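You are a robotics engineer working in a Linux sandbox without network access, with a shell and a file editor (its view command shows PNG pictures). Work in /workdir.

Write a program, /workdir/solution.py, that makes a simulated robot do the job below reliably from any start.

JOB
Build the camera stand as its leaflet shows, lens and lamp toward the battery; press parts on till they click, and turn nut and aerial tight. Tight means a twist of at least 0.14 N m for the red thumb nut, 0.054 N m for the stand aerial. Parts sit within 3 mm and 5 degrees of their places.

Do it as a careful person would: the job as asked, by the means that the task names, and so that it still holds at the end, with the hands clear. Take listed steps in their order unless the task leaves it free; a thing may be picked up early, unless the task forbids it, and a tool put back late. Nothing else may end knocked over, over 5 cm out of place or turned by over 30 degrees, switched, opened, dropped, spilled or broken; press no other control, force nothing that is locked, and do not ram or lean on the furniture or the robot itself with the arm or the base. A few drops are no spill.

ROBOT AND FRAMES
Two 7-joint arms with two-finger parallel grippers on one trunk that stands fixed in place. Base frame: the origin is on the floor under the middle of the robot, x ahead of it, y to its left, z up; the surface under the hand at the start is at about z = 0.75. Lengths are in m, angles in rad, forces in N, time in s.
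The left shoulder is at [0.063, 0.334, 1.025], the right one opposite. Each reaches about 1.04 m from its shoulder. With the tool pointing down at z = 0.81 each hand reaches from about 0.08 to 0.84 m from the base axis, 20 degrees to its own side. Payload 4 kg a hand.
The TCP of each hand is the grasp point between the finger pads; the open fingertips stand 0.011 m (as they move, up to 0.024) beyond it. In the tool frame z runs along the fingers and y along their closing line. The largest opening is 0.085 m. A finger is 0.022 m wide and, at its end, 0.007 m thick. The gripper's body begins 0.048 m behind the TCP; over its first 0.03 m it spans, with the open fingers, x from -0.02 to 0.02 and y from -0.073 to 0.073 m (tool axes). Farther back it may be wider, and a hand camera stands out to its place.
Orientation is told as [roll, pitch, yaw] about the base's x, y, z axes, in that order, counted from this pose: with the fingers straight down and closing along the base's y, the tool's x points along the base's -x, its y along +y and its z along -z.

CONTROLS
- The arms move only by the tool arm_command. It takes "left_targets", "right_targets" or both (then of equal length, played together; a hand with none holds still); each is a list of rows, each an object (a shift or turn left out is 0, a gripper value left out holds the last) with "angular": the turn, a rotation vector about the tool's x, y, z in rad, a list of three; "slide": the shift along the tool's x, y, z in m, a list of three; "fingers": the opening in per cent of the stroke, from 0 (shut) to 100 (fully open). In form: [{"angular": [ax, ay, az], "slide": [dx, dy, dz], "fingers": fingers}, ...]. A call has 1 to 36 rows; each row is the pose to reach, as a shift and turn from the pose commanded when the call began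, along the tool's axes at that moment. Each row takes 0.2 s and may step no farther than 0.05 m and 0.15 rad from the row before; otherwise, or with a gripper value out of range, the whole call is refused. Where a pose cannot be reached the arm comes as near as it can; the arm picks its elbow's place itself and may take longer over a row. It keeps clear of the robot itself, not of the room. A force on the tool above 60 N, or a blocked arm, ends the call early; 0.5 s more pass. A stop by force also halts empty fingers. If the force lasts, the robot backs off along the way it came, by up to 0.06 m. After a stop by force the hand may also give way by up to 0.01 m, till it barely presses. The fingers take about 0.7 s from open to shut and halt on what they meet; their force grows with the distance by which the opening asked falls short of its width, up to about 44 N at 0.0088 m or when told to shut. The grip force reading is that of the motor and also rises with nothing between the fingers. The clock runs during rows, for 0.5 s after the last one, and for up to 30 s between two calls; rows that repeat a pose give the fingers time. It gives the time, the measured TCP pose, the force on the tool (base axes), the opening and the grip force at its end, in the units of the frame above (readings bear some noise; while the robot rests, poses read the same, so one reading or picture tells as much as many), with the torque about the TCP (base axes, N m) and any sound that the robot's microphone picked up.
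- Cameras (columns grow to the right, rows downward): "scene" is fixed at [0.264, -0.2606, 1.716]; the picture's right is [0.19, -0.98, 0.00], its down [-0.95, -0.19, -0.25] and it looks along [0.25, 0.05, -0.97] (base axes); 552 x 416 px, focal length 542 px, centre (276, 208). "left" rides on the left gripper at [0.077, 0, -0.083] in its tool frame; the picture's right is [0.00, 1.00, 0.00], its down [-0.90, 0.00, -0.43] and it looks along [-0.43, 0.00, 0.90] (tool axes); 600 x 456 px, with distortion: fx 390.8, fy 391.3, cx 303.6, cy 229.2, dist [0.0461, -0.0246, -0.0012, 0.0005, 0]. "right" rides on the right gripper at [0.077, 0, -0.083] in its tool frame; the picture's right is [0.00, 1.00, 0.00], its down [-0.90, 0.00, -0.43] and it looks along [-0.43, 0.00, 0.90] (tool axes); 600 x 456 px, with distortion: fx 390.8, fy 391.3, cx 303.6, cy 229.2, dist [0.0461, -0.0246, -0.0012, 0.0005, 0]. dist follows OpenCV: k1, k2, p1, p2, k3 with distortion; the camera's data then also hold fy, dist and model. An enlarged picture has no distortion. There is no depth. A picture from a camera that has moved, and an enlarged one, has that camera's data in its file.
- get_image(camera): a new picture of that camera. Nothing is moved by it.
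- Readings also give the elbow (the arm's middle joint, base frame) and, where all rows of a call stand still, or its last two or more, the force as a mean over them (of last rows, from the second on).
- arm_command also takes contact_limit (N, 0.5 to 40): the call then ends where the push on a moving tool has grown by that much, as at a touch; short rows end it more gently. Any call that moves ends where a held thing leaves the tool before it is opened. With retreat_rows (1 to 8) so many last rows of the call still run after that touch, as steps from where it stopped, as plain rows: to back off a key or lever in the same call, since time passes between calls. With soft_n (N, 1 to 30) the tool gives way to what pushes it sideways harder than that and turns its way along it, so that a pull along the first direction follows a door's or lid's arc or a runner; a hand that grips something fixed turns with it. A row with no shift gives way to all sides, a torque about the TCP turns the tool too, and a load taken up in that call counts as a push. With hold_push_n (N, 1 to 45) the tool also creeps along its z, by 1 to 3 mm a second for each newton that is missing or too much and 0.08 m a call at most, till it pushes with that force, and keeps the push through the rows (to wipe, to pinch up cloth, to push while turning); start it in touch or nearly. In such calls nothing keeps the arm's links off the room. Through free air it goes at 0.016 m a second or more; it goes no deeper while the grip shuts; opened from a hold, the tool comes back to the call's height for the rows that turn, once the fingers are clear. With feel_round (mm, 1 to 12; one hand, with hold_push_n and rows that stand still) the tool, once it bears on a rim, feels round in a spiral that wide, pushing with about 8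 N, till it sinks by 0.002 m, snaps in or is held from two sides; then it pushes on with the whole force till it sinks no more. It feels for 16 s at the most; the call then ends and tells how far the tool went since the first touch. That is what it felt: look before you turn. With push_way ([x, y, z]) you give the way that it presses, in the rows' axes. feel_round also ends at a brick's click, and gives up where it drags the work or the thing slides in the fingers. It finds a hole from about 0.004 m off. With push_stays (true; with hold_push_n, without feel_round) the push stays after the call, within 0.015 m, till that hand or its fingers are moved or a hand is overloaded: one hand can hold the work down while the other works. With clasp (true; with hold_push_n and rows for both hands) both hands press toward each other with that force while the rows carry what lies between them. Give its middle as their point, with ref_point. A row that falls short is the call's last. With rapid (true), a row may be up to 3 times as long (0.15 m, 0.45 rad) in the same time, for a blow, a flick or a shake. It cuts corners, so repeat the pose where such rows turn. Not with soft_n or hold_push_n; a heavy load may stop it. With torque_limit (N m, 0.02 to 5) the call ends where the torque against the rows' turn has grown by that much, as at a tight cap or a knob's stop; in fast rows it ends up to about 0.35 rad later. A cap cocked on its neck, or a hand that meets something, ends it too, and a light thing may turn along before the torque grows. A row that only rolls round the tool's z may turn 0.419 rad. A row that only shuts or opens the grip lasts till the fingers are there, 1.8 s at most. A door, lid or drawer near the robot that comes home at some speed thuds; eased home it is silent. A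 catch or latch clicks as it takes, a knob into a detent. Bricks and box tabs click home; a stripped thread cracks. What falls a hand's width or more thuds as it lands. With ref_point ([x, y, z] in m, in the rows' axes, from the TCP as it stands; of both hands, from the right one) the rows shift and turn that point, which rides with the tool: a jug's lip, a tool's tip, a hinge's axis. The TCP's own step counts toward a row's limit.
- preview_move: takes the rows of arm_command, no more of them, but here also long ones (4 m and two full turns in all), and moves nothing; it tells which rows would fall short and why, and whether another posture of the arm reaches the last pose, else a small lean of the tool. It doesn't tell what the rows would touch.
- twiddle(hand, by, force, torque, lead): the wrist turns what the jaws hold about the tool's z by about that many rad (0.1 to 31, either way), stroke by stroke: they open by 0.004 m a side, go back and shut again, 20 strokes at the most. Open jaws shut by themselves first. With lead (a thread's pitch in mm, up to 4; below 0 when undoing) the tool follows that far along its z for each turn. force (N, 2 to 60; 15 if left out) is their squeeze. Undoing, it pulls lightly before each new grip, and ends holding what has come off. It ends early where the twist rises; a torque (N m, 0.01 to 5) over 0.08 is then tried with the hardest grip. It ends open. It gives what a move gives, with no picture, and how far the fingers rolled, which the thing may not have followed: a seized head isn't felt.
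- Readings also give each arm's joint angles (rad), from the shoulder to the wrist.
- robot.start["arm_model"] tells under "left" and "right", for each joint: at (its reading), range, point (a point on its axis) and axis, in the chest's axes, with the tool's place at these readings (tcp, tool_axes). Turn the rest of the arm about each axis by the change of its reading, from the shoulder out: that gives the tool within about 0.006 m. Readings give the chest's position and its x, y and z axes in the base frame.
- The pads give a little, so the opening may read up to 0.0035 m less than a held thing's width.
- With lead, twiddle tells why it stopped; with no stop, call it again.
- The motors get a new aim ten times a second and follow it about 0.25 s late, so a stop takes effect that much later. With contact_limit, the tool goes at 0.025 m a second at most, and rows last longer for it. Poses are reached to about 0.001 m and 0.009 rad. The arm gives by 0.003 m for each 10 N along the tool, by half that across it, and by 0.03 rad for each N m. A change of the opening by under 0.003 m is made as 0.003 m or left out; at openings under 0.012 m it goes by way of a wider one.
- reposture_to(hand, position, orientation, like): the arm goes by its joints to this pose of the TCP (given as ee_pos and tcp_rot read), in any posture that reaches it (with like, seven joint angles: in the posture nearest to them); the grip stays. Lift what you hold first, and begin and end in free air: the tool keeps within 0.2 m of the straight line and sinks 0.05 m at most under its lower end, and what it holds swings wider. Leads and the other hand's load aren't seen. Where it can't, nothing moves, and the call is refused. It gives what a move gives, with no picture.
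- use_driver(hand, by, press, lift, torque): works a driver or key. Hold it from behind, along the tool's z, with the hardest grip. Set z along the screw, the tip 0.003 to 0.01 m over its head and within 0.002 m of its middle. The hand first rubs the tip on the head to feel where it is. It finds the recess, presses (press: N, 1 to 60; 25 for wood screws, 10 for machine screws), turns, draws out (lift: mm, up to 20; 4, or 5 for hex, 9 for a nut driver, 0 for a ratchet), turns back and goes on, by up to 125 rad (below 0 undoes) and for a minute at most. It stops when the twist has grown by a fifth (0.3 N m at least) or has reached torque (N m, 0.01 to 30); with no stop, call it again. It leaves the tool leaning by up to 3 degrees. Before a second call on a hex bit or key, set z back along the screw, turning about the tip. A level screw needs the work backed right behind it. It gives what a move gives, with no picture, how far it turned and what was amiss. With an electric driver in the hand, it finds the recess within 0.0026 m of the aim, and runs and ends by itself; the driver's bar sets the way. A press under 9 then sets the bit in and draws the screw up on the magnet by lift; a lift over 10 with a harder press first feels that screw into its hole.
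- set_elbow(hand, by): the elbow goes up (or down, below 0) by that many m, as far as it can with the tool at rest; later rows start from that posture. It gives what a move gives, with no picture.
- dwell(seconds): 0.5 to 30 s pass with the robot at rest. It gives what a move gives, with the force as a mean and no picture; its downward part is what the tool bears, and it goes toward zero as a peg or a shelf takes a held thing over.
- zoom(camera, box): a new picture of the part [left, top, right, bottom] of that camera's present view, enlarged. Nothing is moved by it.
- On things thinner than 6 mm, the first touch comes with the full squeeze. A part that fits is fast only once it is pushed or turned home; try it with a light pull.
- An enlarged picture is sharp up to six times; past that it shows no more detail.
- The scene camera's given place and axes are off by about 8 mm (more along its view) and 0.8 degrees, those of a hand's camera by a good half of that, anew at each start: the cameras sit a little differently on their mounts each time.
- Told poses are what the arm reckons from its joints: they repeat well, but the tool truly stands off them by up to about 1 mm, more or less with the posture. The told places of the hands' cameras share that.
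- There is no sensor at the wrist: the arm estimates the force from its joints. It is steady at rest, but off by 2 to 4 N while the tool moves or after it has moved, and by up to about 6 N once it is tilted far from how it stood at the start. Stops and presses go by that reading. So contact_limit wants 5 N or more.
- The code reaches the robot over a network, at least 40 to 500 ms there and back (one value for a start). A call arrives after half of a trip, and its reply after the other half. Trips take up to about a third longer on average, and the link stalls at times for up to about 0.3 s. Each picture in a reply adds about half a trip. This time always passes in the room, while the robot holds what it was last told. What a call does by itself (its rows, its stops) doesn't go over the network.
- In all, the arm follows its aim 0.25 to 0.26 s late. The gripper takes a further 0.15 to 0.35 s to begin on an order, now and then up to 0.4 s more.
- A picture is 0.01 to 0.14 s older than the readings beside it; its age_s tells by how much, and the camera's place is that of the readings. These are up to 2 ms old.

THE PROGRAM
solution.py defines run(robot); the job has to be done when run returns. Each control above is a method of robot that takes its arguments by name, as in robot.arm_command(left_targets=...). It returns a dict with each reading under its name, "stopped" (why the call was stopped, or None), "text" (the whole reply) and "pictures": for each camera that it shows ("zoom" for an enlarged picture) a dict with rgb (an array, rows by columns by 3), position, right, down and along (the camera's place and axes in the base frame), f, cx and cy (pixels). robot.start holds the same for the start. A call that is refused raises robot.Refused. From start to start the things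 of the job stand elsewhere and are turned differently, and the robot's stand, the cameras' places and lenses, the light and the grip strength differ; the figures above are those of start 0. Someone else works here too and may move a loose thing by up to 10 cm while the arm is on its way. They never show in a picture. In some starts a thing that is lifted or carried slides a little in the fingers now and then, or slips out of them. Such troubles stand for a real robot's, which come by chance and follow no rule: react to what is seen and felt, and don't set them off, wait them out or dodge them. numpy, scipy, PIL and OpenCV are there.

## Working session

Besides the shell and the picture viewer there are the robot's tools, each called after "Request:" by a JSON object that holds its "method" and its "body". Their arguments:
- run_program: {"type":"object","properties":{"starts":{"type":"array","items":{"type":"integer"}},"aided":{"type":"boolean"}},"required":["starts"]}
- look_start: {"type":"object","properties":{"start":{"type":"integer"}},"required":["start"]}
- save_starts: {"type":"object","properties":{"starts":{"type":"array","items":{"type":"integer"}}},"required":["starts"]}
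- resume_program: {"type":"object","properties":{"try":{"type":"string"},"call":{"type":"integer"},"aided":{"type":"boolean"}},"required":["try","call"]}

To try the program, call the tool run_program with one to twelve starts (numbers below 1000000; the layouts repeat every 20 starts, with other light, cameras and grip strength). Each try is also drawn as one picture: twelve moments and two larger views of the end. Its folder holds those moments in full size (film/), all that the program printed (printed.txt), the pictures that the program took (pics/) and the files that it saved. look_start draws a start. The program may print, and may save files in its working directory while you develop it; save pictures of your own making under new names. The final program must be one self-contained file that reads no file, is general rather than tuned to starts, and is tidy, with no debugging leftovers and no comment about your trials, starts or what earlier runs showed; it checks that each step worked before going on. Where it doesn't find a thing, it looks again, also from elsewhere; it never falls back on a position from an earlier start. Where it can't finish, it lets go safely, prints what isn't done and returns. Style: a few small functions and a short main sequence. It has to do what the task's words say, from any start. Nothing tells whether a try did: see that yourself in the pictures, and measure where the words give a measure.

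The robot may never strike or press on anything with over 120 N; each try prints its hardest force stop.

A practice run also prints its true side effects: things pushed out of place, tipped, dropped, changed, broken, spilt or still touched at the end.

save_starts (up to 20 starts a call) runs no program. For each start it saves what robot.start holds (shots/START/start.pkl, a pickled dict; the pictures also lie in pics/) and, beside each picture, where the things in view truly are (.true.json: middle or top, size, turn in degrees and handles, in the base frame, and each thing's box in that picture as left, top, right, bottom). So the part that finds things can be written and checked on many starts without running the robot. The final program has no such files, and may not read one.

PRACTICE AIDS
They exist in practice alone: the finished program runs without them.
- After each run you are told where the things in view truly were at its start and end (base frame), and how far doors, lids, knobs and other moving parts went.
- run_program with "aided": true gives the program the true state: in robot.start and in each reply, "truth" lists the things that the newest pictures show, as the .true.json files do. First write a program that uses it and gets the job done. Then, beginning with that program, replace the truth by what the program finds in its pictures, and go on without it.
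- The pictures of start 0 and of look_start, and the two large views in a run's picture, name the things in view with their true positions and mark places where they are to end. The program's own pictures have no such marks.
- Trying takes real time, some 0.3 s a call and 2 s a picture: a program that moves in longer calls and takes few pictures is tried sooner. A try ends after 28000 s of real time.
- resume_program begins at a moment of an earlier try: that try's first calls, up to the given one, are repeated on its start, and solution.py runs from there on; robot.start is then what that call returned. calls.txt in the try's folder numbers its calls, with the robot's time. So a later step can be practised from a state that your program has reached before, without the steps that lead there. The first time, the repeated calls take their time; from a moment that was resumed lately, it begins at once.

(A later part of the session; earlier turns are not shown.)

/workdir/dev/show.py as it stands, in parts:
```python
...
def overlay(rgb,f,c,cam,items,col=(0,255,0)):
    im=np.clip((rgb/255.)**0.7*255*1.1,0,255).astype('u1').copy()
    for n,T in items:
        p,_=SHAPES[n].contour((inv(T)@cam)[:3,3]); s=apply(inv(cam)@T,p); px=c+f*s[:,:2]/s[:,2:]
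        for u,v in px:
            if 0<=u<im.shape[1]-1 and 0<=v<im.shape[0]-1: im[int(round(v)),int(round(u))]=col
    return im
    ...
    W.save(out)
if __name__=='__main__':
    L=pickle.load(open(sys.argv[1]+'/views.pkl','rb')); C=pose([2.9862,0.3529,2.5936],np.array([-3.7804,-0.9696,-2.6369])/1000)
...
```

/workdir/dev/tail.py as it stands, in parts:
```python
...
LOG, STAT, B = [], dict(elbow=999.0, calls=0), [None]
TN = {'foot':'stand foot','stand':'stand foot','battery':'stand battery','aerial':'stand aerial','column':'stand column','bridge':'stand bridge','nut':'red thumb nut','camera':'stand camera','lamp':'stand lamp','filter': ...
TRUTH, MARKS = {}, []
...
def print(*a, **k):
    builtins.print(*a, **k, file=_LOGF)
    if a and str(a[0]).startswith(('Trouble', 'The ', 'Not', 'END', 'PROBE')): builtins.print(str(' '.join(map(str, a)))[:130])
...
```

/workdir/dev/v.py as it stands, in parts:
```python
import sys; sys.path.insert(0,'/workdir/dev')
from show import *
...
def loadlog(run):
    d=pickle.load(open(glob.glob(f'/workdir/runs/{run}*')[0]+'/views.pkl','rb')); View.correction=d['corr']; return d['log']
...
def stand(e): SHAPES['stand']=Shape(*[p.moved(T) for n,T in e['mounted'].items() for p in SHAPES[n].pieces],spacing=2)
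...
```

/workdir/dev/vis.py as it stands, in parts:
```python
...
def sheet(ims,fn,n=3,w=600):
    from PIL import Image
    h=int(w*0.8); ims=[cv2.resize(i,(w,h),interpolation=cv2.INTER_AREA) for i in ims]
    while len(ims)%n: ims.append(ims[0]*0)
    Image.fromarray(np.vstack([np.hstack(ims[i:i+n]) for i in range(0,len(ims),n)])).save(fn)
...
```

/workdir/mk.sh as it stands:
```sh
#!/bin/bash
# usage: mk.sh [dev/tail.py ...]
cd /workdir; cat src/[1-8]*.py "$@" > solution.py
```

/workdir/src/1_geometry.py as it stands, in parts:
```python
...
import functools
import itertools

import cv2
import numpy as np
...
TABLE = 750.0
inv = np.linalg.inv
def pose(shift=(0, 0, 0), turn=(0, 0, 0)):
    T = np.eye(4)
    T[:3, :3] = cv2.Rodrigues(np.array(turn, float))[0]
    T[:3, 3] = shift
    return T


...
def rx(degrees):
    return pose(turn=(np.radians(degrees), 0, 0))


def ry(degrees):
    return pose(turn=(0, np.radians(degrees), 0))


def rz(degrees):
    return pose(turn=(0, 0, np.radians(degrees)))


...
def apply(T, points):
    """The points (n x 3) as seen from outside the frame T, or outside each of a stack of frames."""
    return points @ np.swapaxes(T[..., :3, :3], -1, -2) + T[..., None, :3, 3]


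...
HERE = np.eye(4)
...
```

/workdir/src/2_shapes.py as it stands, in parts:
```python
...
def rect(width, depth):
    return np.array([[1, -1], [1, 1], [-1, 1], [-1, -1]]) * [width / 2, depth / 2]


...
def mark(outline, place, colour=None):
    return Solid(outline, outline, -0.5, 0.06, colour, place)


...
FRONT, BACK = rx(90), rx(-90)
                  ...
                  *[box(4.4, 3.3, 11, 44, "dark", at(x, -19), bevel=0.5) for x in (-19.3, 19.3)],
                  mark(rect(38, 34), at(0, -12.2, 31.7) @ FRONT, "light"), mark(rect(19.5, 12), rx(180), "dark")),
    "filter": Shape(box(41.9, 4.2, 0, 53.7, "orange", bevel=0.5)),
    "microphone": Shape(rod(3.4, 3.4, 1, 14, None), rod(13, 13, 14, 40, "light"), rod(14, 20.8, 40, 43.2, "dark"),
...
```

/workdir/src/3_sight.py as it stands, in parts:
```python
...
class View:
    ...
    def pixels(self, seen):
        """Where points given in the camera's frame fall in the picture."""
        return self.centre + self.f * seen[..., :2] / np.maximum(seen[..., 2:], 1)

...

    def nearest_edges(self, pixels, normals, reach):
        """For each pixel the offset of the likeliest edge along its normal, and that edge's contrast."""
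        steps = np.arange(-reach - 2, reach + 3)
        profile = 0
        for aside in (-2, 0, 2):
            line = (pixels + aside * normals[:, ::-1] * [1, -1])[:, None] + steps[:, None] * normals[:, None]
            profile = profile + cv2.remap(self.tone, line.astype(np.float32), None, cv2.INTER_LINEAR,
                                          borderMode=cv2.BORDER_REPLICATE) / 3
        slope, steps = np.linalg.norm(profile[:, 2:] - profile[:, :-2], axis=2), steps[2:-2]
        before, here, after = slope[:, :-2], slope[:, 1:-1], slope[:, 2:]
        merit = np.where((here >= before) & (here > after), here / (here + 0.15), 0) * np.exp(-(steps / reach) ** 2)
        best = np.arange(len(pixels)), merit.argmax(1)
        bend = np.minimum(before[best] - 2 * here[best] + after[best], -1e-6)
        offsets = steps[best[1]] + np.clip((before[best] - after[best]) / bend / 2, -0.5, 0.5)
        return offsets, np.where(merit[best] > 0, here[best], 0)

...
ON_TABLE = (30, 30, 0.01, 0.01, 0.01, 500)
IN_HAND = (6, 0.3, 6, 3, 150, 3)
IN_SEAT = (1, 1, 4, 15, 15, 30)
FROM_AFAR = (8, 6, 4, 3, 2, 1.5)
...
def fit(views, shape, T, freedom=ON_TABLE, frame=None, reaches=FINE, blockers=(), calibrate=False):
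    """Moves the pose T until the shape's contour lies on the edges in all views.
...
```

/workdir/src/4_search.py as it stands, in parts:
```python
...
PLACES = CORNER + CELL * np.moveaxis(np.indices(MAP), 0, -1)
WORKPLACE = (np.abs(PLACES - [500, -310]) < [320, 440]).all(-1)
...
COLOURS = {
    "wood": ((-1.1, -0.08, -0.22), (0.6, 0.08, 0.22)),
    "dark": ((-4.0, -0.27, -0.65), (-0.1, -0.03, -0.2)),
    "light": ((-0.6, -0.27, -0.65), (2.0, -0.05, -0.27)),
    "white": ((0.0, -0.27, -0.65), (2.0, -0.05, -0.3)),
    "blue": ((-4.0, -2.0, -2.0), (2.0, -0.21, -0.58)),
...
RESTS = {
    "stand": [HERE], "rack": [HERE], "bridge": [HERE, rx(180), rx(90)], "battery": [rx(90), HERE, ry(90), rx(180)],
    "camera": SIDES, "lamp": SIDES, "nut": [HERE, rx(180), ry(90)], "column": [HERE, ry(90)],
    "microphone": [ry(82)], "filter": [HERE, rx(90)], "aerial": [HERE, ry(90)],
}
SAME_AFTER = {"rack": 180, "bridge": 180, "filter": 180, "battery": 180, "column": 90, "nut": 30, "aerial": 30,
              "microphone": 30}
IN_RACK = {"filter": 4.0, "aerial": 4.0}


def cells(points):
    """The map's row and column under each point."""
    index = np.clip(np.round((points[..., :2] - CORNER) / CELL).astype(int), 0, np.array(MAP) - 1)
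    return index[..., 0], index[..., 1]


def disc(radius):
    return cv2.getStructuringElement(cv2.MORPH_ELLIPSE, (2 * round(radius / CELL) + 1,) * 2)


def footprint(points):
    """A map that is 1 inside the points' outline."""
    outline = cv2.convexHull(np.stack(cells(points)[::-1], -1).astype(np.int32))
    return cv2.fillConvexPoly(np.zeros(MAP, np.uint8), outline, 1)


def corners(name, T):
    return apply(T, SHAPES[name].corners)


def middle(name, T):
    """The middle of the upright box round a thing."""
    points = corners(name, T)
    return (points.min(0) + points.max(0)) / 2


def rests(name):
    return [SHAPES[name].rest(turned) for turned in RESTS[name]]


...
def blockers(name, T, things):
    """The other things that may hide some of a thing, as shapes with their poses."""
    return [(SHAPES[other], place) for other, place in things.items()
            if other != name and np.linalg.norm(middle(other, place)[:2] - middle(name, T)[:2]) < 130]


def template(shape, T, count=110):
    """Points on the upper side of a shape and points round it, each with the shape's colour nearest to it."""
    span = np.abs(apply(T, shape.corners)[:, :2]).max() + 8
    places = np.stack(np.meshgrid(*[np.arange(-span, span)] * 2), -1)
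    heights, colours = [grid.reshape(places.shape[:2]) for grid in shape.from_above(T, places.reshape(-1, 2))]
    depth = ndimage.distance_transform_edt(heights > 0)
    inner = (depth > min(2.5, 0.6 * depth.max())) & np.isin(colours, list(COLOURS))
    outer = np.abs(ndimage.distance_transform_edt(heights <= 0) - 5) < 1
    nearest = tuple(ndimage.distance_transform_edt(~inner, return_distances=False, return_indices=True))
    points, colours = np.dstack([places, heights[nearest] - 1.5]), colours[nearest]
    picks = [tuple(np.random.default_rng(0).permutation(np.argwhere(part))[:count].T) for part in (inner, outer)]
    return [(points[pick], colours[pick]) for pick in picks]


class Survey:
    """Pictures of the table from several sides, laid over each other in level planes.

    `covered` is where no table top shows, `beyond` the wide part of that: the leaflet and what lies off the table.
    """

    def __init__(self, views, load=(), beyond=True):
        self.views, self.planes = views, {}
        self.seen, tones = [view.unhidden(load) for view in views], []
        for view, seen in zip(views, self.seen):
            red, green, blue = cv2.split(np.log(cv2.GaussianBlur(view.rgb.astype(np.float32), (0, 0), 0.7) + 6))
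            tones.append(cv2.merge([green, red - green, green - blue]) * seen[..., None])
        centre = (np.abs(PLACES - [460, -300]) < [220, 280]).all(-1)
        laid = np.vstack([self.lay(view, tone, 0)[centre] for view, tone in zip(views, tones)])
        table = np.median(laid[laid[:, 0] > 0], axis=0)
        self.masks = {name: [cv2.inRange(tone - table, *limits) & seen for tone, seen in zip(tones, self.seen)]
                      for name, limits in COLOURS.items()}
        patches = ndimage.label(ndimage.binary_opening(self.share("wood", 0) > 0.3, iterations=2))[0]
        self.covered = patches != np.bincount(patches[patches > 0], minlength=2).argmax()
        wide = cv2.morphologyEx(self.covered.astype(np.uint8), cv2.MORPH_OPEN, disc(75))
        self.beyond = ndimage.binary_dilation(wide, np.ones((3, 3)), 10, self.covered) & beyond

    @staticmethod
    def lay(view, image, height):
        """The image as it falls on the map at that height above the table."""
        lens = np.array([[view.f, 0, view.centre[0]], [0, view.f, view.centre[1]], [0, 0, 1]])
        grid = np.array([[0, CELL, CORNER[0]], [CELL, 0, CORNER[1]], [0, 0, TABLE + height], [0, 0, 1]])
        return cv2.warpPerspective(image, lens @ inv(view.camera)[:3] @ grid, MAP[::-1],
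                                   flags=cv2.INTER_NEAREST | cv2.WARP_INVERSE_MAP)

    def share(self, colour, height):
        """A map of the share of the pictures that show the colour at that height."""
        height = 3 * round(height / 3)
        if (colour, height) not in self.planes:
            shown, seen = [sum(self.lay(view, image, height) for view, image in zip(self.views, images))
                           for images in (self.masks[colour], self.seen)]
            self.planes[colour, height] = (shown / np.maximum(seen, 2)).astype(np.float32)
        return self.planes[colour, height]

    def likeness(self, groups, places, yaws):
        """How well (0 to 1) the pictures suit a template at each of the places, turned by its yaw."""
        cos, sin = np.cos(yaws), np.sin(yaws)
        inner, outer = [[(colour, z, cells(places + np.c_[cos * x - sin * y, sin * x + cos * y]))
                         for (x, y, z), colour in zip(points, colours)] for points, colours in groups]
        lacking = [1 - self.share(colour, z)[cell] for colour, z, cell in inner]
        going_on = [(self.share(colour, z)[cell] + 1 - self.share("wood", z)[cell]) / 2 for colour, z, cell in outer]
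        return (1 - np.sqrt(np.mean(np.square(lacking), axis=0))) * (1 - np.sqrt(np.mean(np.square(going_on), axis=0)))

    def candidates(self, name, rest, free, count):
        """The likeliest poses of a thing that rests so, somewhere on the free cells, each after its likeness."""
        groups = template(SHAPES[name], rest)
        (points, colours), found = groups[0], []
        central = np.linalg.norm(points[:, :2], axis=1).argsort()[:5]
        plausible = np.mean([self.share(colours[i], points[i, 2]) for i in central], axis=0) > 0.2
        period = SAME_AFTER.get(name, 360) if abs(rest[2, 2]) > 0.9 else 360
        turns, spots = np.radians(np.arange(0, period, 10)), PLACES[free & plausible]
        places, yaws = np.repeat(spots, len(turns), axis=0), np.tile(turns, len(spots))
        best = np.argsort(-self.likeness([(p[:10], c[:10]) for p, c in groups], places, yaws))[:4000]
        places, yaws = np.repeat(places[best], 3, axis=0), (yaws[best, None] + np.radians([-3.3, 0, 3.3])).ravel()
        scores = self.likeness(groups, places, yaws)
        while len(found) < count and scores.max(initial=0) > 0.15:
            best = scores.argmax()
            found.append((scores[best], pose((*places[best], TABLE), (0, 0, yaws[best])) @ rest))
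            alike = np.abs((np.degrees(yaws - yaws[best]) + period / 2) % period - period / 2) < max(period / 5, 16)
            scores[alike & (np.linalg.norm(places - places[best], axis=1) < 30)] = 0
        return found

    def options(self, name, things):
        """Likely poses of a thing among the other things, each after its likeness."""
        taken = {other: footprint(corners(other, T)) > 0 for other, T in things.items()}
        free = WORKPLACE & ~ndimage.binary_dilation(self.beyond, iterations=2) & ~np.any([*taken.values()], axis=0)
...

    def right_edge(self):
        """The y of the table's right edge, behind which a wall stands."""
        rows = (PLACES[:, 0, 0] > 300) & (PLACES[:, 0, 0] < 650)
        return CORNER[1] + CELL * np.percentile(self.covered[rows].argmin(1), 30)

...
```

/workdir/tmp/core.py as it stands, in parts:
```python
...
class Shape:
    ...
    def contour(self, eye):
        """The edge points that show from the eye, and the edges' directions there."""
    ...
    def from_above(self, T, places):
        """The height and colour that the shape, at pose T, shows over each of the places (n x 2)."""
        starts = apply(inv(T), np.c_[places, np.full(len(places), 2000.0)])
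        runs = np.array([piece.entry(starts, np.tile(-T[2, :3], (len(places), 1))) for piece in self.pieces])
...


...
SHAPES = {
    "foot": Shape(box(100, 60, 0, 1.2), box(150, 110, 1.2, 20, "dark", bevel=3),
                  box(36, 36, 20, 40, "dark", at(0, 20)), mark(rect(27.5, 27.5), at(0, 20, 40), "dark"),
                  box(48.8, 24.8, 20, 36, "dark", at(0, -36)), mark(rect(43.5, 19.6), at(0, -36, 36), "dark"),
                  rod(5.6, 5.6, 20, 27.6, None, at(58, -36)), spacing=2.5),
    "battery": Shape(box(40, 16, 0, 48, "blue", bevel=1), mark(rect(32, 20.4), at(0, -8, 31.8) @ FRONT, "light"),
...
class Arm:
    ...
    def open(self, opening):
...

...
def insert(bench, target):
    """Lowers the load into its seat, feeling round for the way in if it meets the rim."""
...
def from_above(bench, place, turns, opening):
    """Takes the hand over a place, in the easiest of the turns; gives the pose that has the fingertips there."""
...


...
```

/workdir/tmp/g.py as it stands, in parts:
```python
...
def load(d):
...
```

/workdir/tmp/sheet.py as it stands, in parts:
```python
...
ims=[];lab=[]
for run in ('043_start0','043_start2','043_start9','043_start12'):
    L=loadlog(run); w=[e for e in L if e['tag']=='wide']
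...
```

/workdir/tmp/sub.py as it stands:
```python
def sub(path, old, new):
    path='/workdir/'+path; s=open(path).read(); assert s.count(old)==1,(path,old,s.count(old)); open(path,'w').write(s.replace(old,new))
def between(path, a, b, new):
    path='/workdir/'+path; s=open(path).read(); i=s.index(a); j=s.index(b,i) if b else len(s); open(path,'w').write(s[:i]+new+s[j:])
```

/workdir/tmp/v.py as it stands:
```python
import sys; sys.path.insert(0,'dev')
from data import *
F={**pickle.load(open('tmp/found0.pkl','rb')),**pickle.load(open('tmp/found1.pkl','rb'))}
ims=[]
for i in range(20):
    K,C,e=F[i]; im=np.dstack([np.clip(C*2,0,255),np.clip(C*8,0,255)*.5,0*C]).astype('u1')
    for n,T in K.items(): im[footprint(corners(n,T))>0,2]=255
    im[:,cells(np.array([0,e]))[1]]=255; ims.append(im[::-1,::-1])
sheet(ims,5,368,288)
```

View /workdir/tmp/a.png

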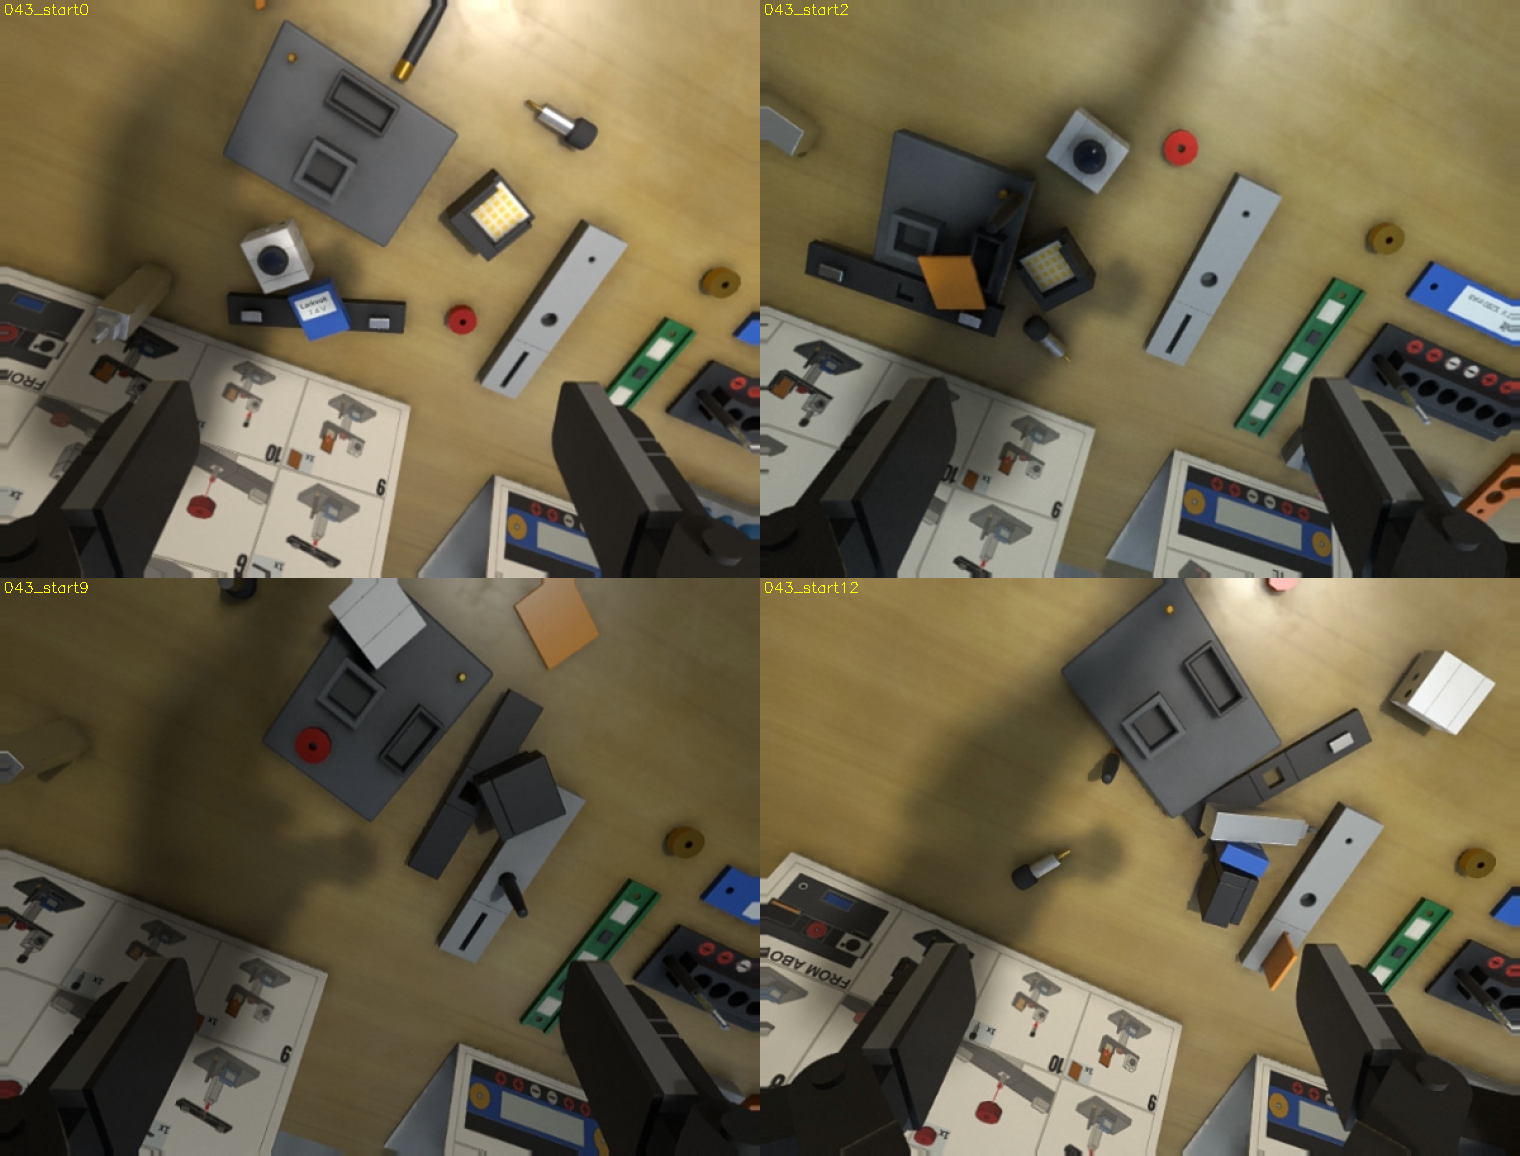

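```bash
cd /workdir && cat > tmp/ed.py <<'EOF'
from sub import *
sub('src/4_search.py', '''"microphone": [ry(82)], "filter": [HERE, rx(90)], "aerial": [HERE, ry(90)],''', '''"microphone": [ry(82), rx(180)], "filter": [HERE, rx(90)], "aerial": [HERE, ry(90)],''')
sub('src/4_search.py', '''IN_RACK = {"filter": 4.0, "aerial": 4.0}
''', '''IN_RACK = {"filter": 4.0, "aerial": 4.0}
# A part that has fallen may lean on something.
TILTS = [rz(way) @ ry(tilt) @ rz(-way) for tilt, step in ((0, 360), (14, 60), (28, 36), (42, 30))
         for way in range(0, 360, step)]
''')
between('src/4_search.py', 'def template(', 'class Survey', '''def template(shape, T, count=110):
    """Points with the colours that they should show: on the upper side of a shape, round it, and on its edges."""
    span = np.abs(apply(T, shape.corners)[:, :2]).max() + 8
    places = np.stack(np.meshgrid(*[np.arange(-span, span)] * 2), -1)
    heights, colours = [grid.reshape(places.shape[:2]) for grid in shape.from_above(T, places.reshape(-1, 2))]
    depth = ndimage.distance_transform_edt(heights > 0)
    inner = (depth > min(2.5, 0.6 * depth.max())) & np.isin(colours, list(COLOURS))
    outer = np.abs(ndimage.distance_transform_edt(heights <= 0) - 5) < 1
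    nearest = tuple(ndimage.distance_transform_edt(~inner, return_distances=False, return_indices=True))
    points, colours = np.dstack([places, heights[nearest] - 1.5]), colours[nearest]
    edges = apply(T, shape.contour(apply(inv(T), np.array([[0, 0, 2000]]))[0])[0])
    groups = [zip(points[inner], colours[inner]), [(p, f"no {c}") for p, c in zip(points[outer], colours[outer])],
              [(point, "edge") for point in edges]]
    return [random.Random(0).sample(group, min(count, len(group))) for group in map(list, groups)]


''')
between('src/4_search.py', '    def share(self', '    def right_edge', '''    def share(self, colour, height):
        """A map of the share of the pictures that show the colour at that height."""
        height = 3 * round(height / 3)
        if (colour, height) not in self.planes and colour.startswith("no "):
            self.planes[colour, height] = (1 - self.share(colour[3:], height) + self.share("wood", height)) / 2
        if (colour, height) not in self.planes:
            shown, seen = [sum(self.lay(view, image, height) for view, image in zip(self.views, images))
                           for images in (self.masks[colour], self.seen)]
            self.planes[colour, height] = (shown / np.maximum(seen, 2)).astype(np.float32)
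        return self.planes[colour, height]

    def likeness(self, groups, places, yaws, level):
        """How well (0 to 1) the pictures suit a template at each of the places, turned by its yaw, at that level."""
        cos, sin, likeness = np.cos(yaws), np.sin(yaws), 1
        for group in groups:
            lacking = [1 - self.share(colour, level + z)[cells(places + np.c_[cos * x - sin * y, sin * x + cos * y])]
                       for (x, y, z), colour in group]
            likeness = likeness * (1 - np.sqrt(np.mean(np.square(lacking), axis=0)))
        return likeness

    def candidates(self, name, rest, groups, level, free, count):
        """The likeliest poses of a thing that rests so, somewhere on the free cells, each after its likeness."""
        central, found = sorted(groups[0], key=lambda item: np.linalg.norm(item[0][:2]))[:5], []
        plausible = np.mean([self.share(colour, level + point[2]) for point, colour in central], axis=0) > 0.2
        period = SAME_AFTER.get(name, 360) if abs(rest[2, 2]) > 0.99 else 360
        turns, spots = np.radians(np.arange(0, period, 10)), PLACES[free & plausible]
        places, yaws = np.repeat(spots, len(turns), axis=0), np.tile(turns, len(spots))
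        best = np.argsort(-self.likeness([group[:10] for group in groups], places, yaws, level))[:330 * count]
        places, yaws = np.repeat(places[best], 3, axis=0), (yaws[best, None] + np.radians([-3.3, 0, 3.3])).ravel()
        scores = self.likeness(groups, places, yaws, level)
        while len(found) < count and scores.max(initial=0) > 0.04:
            best = scores.argmax()
            found.append((scores[best], pose((*places[best], TABLE + level), (0, 0, yaws[best])) @ rest))
            alike = np.abs((np.degrees(yaws - yaws[best]) + period / 2) % period - period / 2) < max(period / 5, 16)
            scores[alike & (np.linalg.norm(places - places[best], axis=1) < 30)] = 0
        return found

    def options(self, name, things):
        """Likely poses of a thing that rests on the table or in the rack, each after its likeness."""
        taken = {other: footprint(corners(other, T)) > 0 for other, T in things.items()}
        ways = [(rest, 0, self.top & ~np.any([*taken.values()], axis=0)) for rest in rests(name)]
        if name in IN_RACK and "rack" in things:
            ways.insert(0, (ways[0][0], IN_RACK[name], taken["rack"]))
        found = [(likeness * (0.75 if rank else 1), T) for rank, (rest, level, free) in enumerate(ways) for likeness, T
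                 in self.candidates(name, rest, template(SHAPES[name], rest)[:2], level, free, 3 if rank else 12)]
        return [option for option in found if option[0] > max(0.11, 0.6 * max(likeness for likeness, _ in found))]

    def odd_options(self, name, things):
        """Likely poses of a part that may lean on the things or lie on top of them, each after its likeness."""
        self.masks["edge"] = [view.strange_edges([(SHAPES[other], T) for other, T in things.items()]) & seen
                              for view, seen in zip(self.views, self.seen)]
        self.planes = {key: plane for key, plane in self.planes.items() if key[0] != "edge"}
        levels, found = {0: self.top}, []
        for points in [apply(T, solid.corners) for other, T in things.items() for solid in SHAPES[other].solids]:
            level = 10 * round((points[:, 2].max() - TABLE) / 10)
            levels[level] = levels.get(level, False) | (cv2.dilate(footprint(points), disc(8)) > 0)
        for rest in [SHAPES[name].rest(tilt @ turned) for turned in RESTS[name] for tilt in TILTS]:
            groups = template(SHAPES[name], rest, 60)[::2]
            for level, free in levels.items():
                found += self.candidates(name, rest, groups, level, free, 2)
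        return sorted(found, key=lambda option: -option[0])[:60]

    def find(self, name, things, last=None):
        """The pose of a thing among the other things, or None. Its `last` pose is tried with the rest."""
        best, best_merit = None, 0.22
        for likeness, T in self.options(name, things) + ([] if last is None else [(0.35, last)]):
            T, found = fit(self.views, SHAPES[name], T, reaches=FROM_AFAR, blockers=blockers(name, T, things))
            if found * np.sqrt(likeness) > best_merit:
                best, best_merit = T, found * np.sqrt(likeness)
        return best

''')
sub('src/4_search.py', '''self.covered) & beyond
''', '''self.covered) & beyond
        self.top = WORKPLACE & ~ndimage.binary_dilation(self.beyond, iterations=2)
''')
sub('src/1_geometry.py', 'import itertools\n', 'import itertools\nimport random\n')
sub('src/3_sight.py', '''    def nearest_edges(self''', '''    def strange_edges(self, known):
        """An image that is 1 near those edges that none of the known shapes, each with its pose, accounts for."""
        edges = cv2.Canny(np.uint8(100 * (self.tone - 3.2)), 14, 28, L2gradient=True) // 255
        for shape, T in known:
            points = shape.contour((inv(T) @ self.camera)[:3, 3])[0]
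            for pixel in self.pixels(apply(inv(self.camera) @ T, points)):
                cv2.circle(edges, np.int32(pixel.round()), 2, 0, -1)
        return cv2.dilate(edges, disc(5))

    def nearest_edges(self''')
sub('src/3_sight.py', '''IN_HAND = ''', '''ANYHOW = (30, 30, 30, 500, 500, 500)
IN_HAND = ''')
EOF
cd tmp && python3 ed.py && cd .. && ./mk.sh && head -20 dev/show.py && cat > tmp/odd.py <<'EOF'
import sys; sys.path.insert(0,'/workdir/dev')
from v import *
import time
np.set_printoptions(precision=2,suppress=True,linewidth=200)
TN = {'foot':'stand foot','stand':'stand foot','battery':'stand battery','aerial':'stand aerial','column':'stand column','bridge':'stand bridge','nut':'red thumb nut','camera':'stand camera','lamp':'stand lamp','filter':'lamp filter','microphone':'plug-in microphone'}
CASES={'043_start0':['bridge','camera','lamp','microphone','aerial','filter','battery'],'043_start2':['column','camera','lamp','microphone','bridge','aerial','filter'],
 '043_start9':['column','camera','nut','filter','microphone','bridge','lamp'],'043_start12':['nut','aerial','camera','bridge','lamp','battery','column'],'042_start15':['column'],'042_start13':['camera']}
def case(run):
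    L=loadlog(run); w=[e for e in L if e['tag']=='wide'] or L[155:165] if run!='042_start13' else L[63:73]
    e=w[-1]; stand(e); things={n:T for n,T in e['things'].items() if n not in CASES[run]}
    return L,Survey([view(x) for x in w]),things,e['truth']
def err(name,T,truth):
    t=truth[TN[name]]; return np.linalg.norm(apply(T,SHAPES[name].middle[None])[0]-1000*np.array(t['centre'])), np.degrees(np.arccos(T[2,2]))-t['tilt']
if __name__=='__main__':
  for run in sys.argv[1:]:
    L,S,things,truth=case(run); out={}
    for name in CASES[run]:
        t0=time.time(); opts=S.odd_options(name,things); t1=time.time(); res=[]
        for lk,T in opts:
            T2,f=fit(S.views,SHAPES[name],T,ANYHOW,reaches=FROM_AFAR,blockers=blockers(name,T,things))
            res.append((f*np.sqrt(lk),f,lk,T2,T))
        out[name]=(dict(things),res); order=sorted(range(len(res)),key=lambda i:-res[i][0]); good=[i for i in order if err(name,res[i][3],truth)[0]<4 and abs(err(name,res[i][3],truth)[1])<6]
        b=res[order[0]] if res else None
        print(run,name,'t %.0f+%.0f'%(t1-t0,time.time()-t1),'best',b and (np.array(b[:3]),np.array(err(name,b[3],truth))),'| good',len(good),good and (order.index(good[0]),good[0],np.array(res[good[0]][:3])),flush=True)
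        if good: things[name]=res[good[0]][3]
    pickle.dump(out,open(f'/workdir/tmp/odd_{run}.pkl','wb'))
EOF
(OMP_NUM_THREADS=1 timeout 560 python3 tmp/odd.py 042_start15 043_start0 043_start2 > tmp/o1.txt 2>&1 &  OMP_NUM_THREADS=1 timeout 560 python3 tmp/odd.py 042_start13 043_start9 043_start12 > tmp/o2.txt 2>&1; wait); sed 's/array//g' tmp/o1.txt tmp/o2.txt
```

```text
import sys,pickle; sys.path.insert(0,'/workdir/tmp')
import os; os.system('cd /workdir; cat src/[1-8]*.py > tmp/core.$$; mv tmp/core.$$ tmp/core.py')
from core import *
from PIL import Image
def overlay(rgb,f,c,cam,items,col=(0,255,0)):
    im=np.clip((rgb/255.)**0.7*255*1.1,0,255).astype('u1').copy()
    for n,T in items:
        p,_=SHAPES[n].contour((inv(T)@cam)[:3,3]); s=apply(inv(cam)@T,p); px=c+f*s[:,:2]/s[:,2:]
        for u,v in px:
            if 0<=u<im.shape[1]-1 and 0<=v<im.shape[0]-1: im[int(round(v)),int(round(u))]=col
    return im
def sheet(ims,cols,w,h,out='/workdir/tmp/a.png',labels=None):
    rows=(len(ims)+cols-1)//cols; W=Image.new('RGB',(cols*w,rows*h))
    for k,i in enumerate(ims):
        s=min(w/i.shape[1],h/i.shape[0]); i=cv2.resize(i,None,fx=s,fy=s,interpolation=cv2.INTER_AREA) if s!=1 else i.copy()
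        cv2.putText(i,str(labels[k] if labels else k),(3,14),0,.5,(255,255,0)); W.paste(Image.fromarray(i),((k%cols)*w,(k//cols)*h))
    W.save(out)
if __name__=='__main__':
    L=pickle.load(open(sys.argv[1]+'/views.pkl','rb')); C=pose([2.9862,0.3529,2.5936],np.array([-3.7804,-0.9696,-2.6369])/1000)
    idx=eval(sys.argv[2]) if len(sys.argv)>2 else range(len(L)); idx=list(idx)
042_start15 column t 19+4 best (([0.62, 0.75, 0.68]), ([1.33, 0.79])) | good 7 (0, 1, ([0.62, 0.75, 0.68]))
043_start0 bridge t 29+3 best (([0.32, 0.44, 0.55]), ([397.15, 138.51])) | good 0 []
043_start0 camera t 26+8 best (([0.44, 0.59, 0.55]), ([0.87, 1.1 ])) | good 11 (0, 0, ([0.44, 0.59, 0.55]))
043_start0 lamp t 57+5 best (([0.3 , 0.36, 0.7 ]), ([303.4 , -46.62])) | good 0 []
043_start0 microphone t 14+6 best (([0.6 , 0.7 , 0.75]), ([1.04, 2.43])) | good 17 (0, 0, ([0.6 , 0.7 , 0.75]))
043_start0 aerial t 16+3 best (([0.63, 0.69, 0.84]), ([ 1.06, -0.39])) | good 3 (0, 21, ([0.63, 0.69, 0.84]))
043_start0 filter t 4+3 best (([0.66, 0.74, 0.78]), ([ 1.12, -0.82])) | good 26 (0, 0, ([0.66, 0.74, 0.78]))
043_start0 battery t 15+4 best (([0.68, 0.83, 0.68]), ([1.11, 0.73])) | good 21 (0, 0, ([0.68, 0.83, 0.68]))
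043_start2 column t 14+3 best (([0.58, 0.67, 0.75]), ([ 1.48, -0.25])) | good 3 (0, 1, ([0.58, 0.67, 0.75]))
043_start2 camera t 21+5 best (([0.49, 0.65, 0.57], dtype=float32), ([0.73, 0.86])) | good 9 (0, 0, ([0.49, 0.65, 0.57], dtype=float32))
043_start2 lamp t 48+5 best (([0.3 , 0.36, 0.66]), ([340.01,  -3.04])) | good 0 []
043_start2 microphone t 12+5 best (([0.53, 0.61, 0.75]), ([1.36, 4.21])) | good 12 (0, 0, ([0.53, 0.61, 0.75]))
043_start2 bridge t 27+4 best (([0.42, 0.46, 0.83]), ([514.08, 129.64])) | good 0 []
043_start2 aerial t 15+3 best (([0.42, 0.46, 0.84]), ([368.39,   9.58])) | good 0 []
043_start2 filter t 4+4 best (([0.56, 0.75, 0.57]), ([ 1.25, 28.32])) | good 15 (1, 1, ([0.56, 0.75, 0.55]))
042_start13 camera t 33+7 best (([0.33, 0.49, 0.47]), ([ 0.79, -3.42])) | good 5 (0, 0, ([0.33, 0.49, 0.47]))
043_start9 column t 18+3 best (([0.64, 0.7 , 0.85]), ([1.54, 0.04])) | good 2 (0, 0, ([0.64, 0.7 , 0.85]))
043_start9 camera t 28+5 best (([0.47, 0.61, 0.59]), ([ 0.72, -0.07])) | good 20 (0, 1, ([0.47, 0.61, 0.59]))
043_start9 nut t 5+4 best (([0.81, 0.87, 0.87], dtype=float32), ([1.22, 1.48])) | good 34 (0, 0, ([0.81, 0.87, 0.87], dtype=float32))
043_start9 filter t 4+3 best (([0.73, 0.87, 0.7 ]), ([1.16, 0.24])) | good 34 (0, 0, ([0.73, 0.87, 0.7 ]))
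043_start9 microphone t 17+5 best (([0.3 , 0.42, 0.51]), ([ 554.22, -124.93])) | good 0 []
043_start9 bridge t 30+3 best (([0.6 , 0.71, 0.7 ]), ([ 0.92, -0.26])) | good 1 (0, 2, ([0.6 , 0.71, 0.7 ]))
043_start9 lamp t 66+5 best (([0.28, 0.32, 0.74]), ([296.27, -42.67])) | good 0 []
043_start12 nut t 3+3 best (([0.6 , 0.83, 0.52]), ([1.64, 0.82])) | good 40 (0, 0, ([0.6 , 0.83, 0.52]))
043_start12 aerial t 14+3 best (([0.35, 0.38, 0.85]), ([412.39,  38.87])) | good 0 []
043_start12 camera t 24+5 best (([0.49, 0.6 , 0.67]), ([1.7 , 1.35])) | good 16 (0, 0, ([0.49, 0.6 , 0.67]))
043_start12 bridge t 24+3 best (([0.44, 0.65, 0.45]), ([2.09, 1.34])) | good 1 (0, 44, ([0.44, 0.65, 0.45]))
043_start12 lamp t 55+5 best (([0.46, 0.53, 0.75]), ([ 1.53, -0.87])) | good 1 (0, 0, ([0.46, 0.53, 0.75]))
043_start12 battery t 16+3 best (([0.42, 0.53, 0.62]), ([ 2.6 , -1.93])) | good 3 (0, 1, ([0.42, 0.53, 0.62]))
043_start12 column t 19+4 best (([0.51, 0.73, 0.49]), ([2.74, 0.23])) | good 2 (0, 35, ([0.51, 0.73, 0.49]))
```

```bash
cd /workdir && cat > tmp/ed.py <<'EOF'
from sub import *
sub('src/4_search.py', '''    def odd_options(self, name, things):
        """Likely poses of a part that may lean on the things or lie on top of them, each after its likeness."""''', '''    def odd_options(self, name, things, area):
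        """Likely poses in the area of a part that may lean on the things or lie on them, each after its likeness."""''')
sub('src/4_search.py', '''groups, level, free, 2)''', '''groups, level, free & area, 2)''')
sub('src/2_shapes.py', '''@ FRONT, "light"), mark(rect(19.5, 12), rx(180), "dark")),
    "filter"''', '''@ FRONT), mark(rect(19.5, 12), rx(180), "dark")),
    "filter"''')
sub('tmp/odd.py', '''    return L,Survey([view(x) for x in w]),things,e['truth']''', '''    S=Survey([view(x) for x in w]); S.area=cv2.dilate(np.uint8([x for x in L if 'clutter' in x][0]['clutter']>0),disc(10))==0
    return L,S,things,e['truth']''')
sub('tmp/odd.py', 'odd_options(name,things)', 'odd_options(name,things,S.area)')
sub('tmp/odd.py', '''    for name in CASES[run]:
''', '''    for name in CASES[run]:
        if os.environ.get('ONLY') and name not in os.environ['ONLY']:
            things[name]=max(old[name][1],key=lambda r:r[0])[3]; out[name]=old[name]; continue
''')
sub('tmp/odd.py', 'out={}', "out={}; old=pickle.load(open(f'/workdir/tmp/odd_{run}.pkl','rb'))")
EOF
cd tmp && python3 ed.py && cd .. && export ONLY=bridge,lamp,aerial,microphone && (OMP_NUM_THREADS=1 timeout 560 python3 tmp/odd.py 043_start0 043_start2 > tmp/o1.txt 2>&1 &  OMP_NUM_THREADS=1 timeout 560 python3 tmp/odd.py 043_start9 043_start12 > tmp/o2.txt 2>&1; wait); sed 's/array//g' tmp/o1.txt tmp/o2.txt
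```

```text
043_start0 bridge t 25+3 best (([0.36, 0.59, 0.38]), ([486.65, 137.52])) | good 0 []
043_start0 lamp t 51+5 best (([0.26, 0.38, 0.47]), ([284.17, -57.09])) | good 0 []
043_start0 microphone t 13+6 best (([0.6 , 0.7 , 0.75]), ([1.04, 2.43])) | good 17 (0, 0, ([0.6 , 0.7 , 0.75]))
043_start0 aerial t 15+3 best (([0.63, 0.69, 0.84]), ([ 1.06, -0.39])) | good 6 (0, 0, ([0.63, 0.69, 0.84]))
043_start2 lamp t 48+7 best (([0.27, 0.36, 0.56]), ([413.84, -42.89])) | good 0 []
043_start2 microphone t 12+6 best (([0.53, 0.61, 0.75]), ([1.36, 4.21])) | good 15 (0, 0, ([0.53, 0.61, 0.75]))
043_start2 bridge t 25+5 best (([0.46, 0.68, 0.46]), ([513.86, 169.83])) | good 0 []
043_start2 aerial t 14+4 best (([0.35, 0.41, 0.75]), ([376.24, 127.41])) | good 0 []
043_start9 microphone t 16+7 best (([0.55, 0.82, 0.45]), ([ 0.59, -0.1 ])) | good 1 (0, 59, ([0.55, 0.82, 0.45]))
043_start9 bridge t 26+6 best (([0.6 , 0.71, 0.7 ]), ([ 0.92, -0.26])) | good 12 (0, 0, ([0.6 , 0.71, 0.7 ]))
043_start9 lamp t 59+10 best (([0.51, 0.68, 0.55]), ([0.81, 0.31])) | good 11 (0, 5, ([0.51, 0.68, 0.55]))
043_start12 aerial t 15+3 best (([0.35, 0.4 , 0.74]), ([329.35, 119.85])) | good 0 []
043_start12 bridge t 27+5 best (([0.44, 0.65, 0.45]), ([2.09, 1.34])) | good 1 (0, 7, ([0.44, 0.65, 0.45]))
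043_start12 lamp t 56+7 best (([0.46, 0.53, 0.75]), ([ 1.53, -0.87])) | good 4 (0, 0, ([0.46, 0.53, 0.75]))
```

```bash
cd /workdir && cat > tmp/o3.py <<'EOF'
import sys; sys.path.insert(0,'/workdir/tmp')
from odd import *
ims=[];lab=[]
for run,name in (('043_start0','bridge'),('043_start0','lamp'),('043_start2','bridge')):
    L,S,things,truth=case(run); things,res=pickle.load(open(f'/workdir/tmp/odd_{run}.pkl','rb'))[name]
    res.sort(key=lambda r:-r[0]); print(run,name,[middle(name,r[3]).round() for r in res[:60:10]])
    T=res[0][3]
    v=max(S.views,key=lambda v:-np.linalg.norm(v.pixels(apply(inv(v.camera),middle(name,T)[None]))-[300,150]))
    ims.append(overlay(v.rgb,v.f,v.centre,v.camera,[(name,T)])); lab.append(run+name)
    v=S.views[9]; e=v.strange_edges([(SHAPES[o],T) for o,T in things.items()])
    im=overlay(v.rgb,v.f,v.centre,v.camera,[]); im[e>0]=im[e>0]//2+np.uint8([0,0,127]); ims.append(im); lab.append('edges')
sheet(ims,2,660,500,labels=lab)
EOF
python3 tmp/o3.py
```

```text
043_start0 bridge [array([ 164., -311.,  754.]), array([552.,  96., 807.]), array([552., 100., 804.]), array([550., 100., 810.]), array([551.,  96., 799.]), array([551.,  88., 809.])]
043_start0 lamp [array([546., 106., 777.]), array([558.,  95., 777.]), array([554.,  99., 787.]), array([563.,  97., 777.]), array([552.,  97., 786.]), array([556.,  91., 782.])]
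043_start2 bridge [array([ 176., -267.,  763.]), array([ 188., -291.,  781.]), array([ 201., -285.,  802.]), array([ 745., -530.,  809.]), array([650., 116., 811.]), array([557.,  -6., 791.])]
```

View /workdir/tmp/a.png

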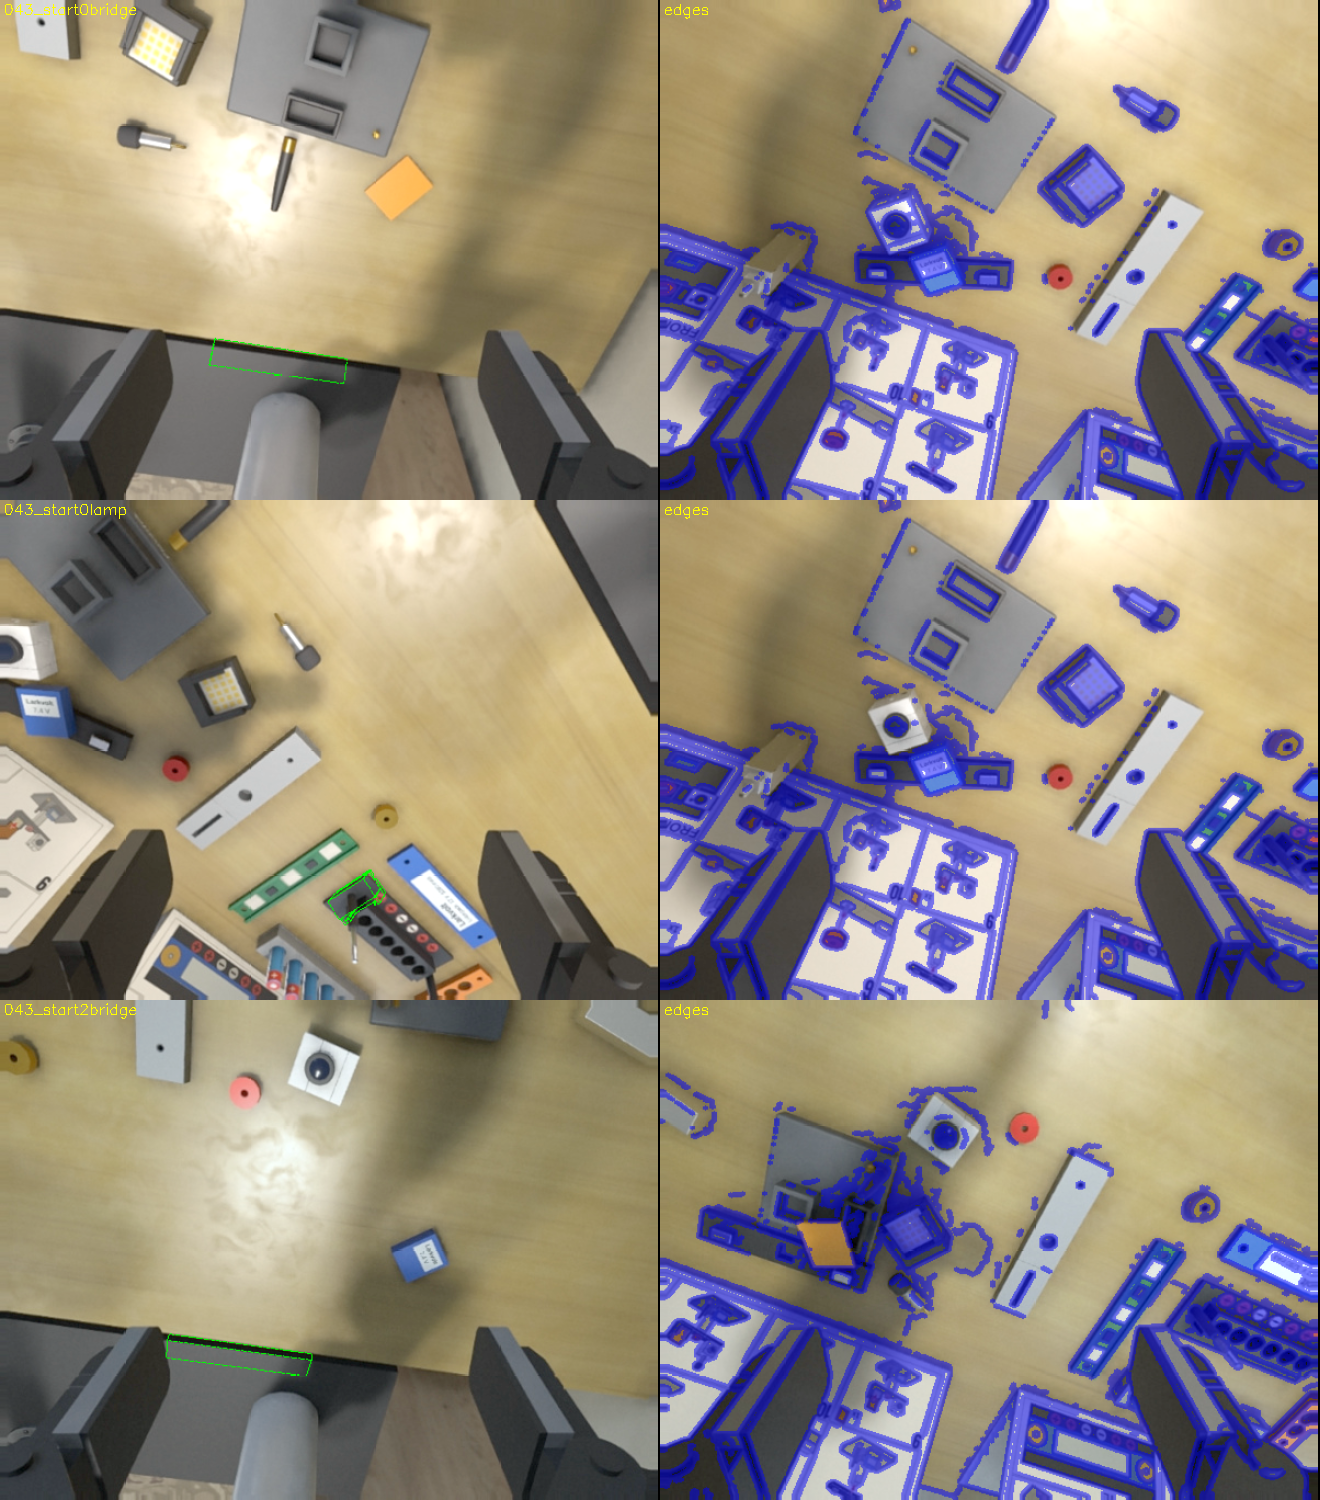

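```bash
cd /workdir && cat > tmp/o4.py <<'EOF'
import sys; sys.path.insert(0,'/workdir/tmp')
from odd import *
ims=[]
for run in ('043_start0','043_start2'):
    L,S,things,truth=case(run); C=[x for x in L if 'clutter' in x][0]['clutter']
    im=np.dstack([np.clip(C*6,0,255),255*S.share('edge',0)*0 if 0 else 120*S.covered,120*S.top]).astype('u1'); ims.append(im[::-1,::-1].copy())
    ims.append(np.dstack([255*S.share('wood',0)]*3).astype('u1')[::-1,::-1].copy())
sheet(ims,2,600,470)
EOF
python3 tmp/o4.py
```

```text
(no output)
```

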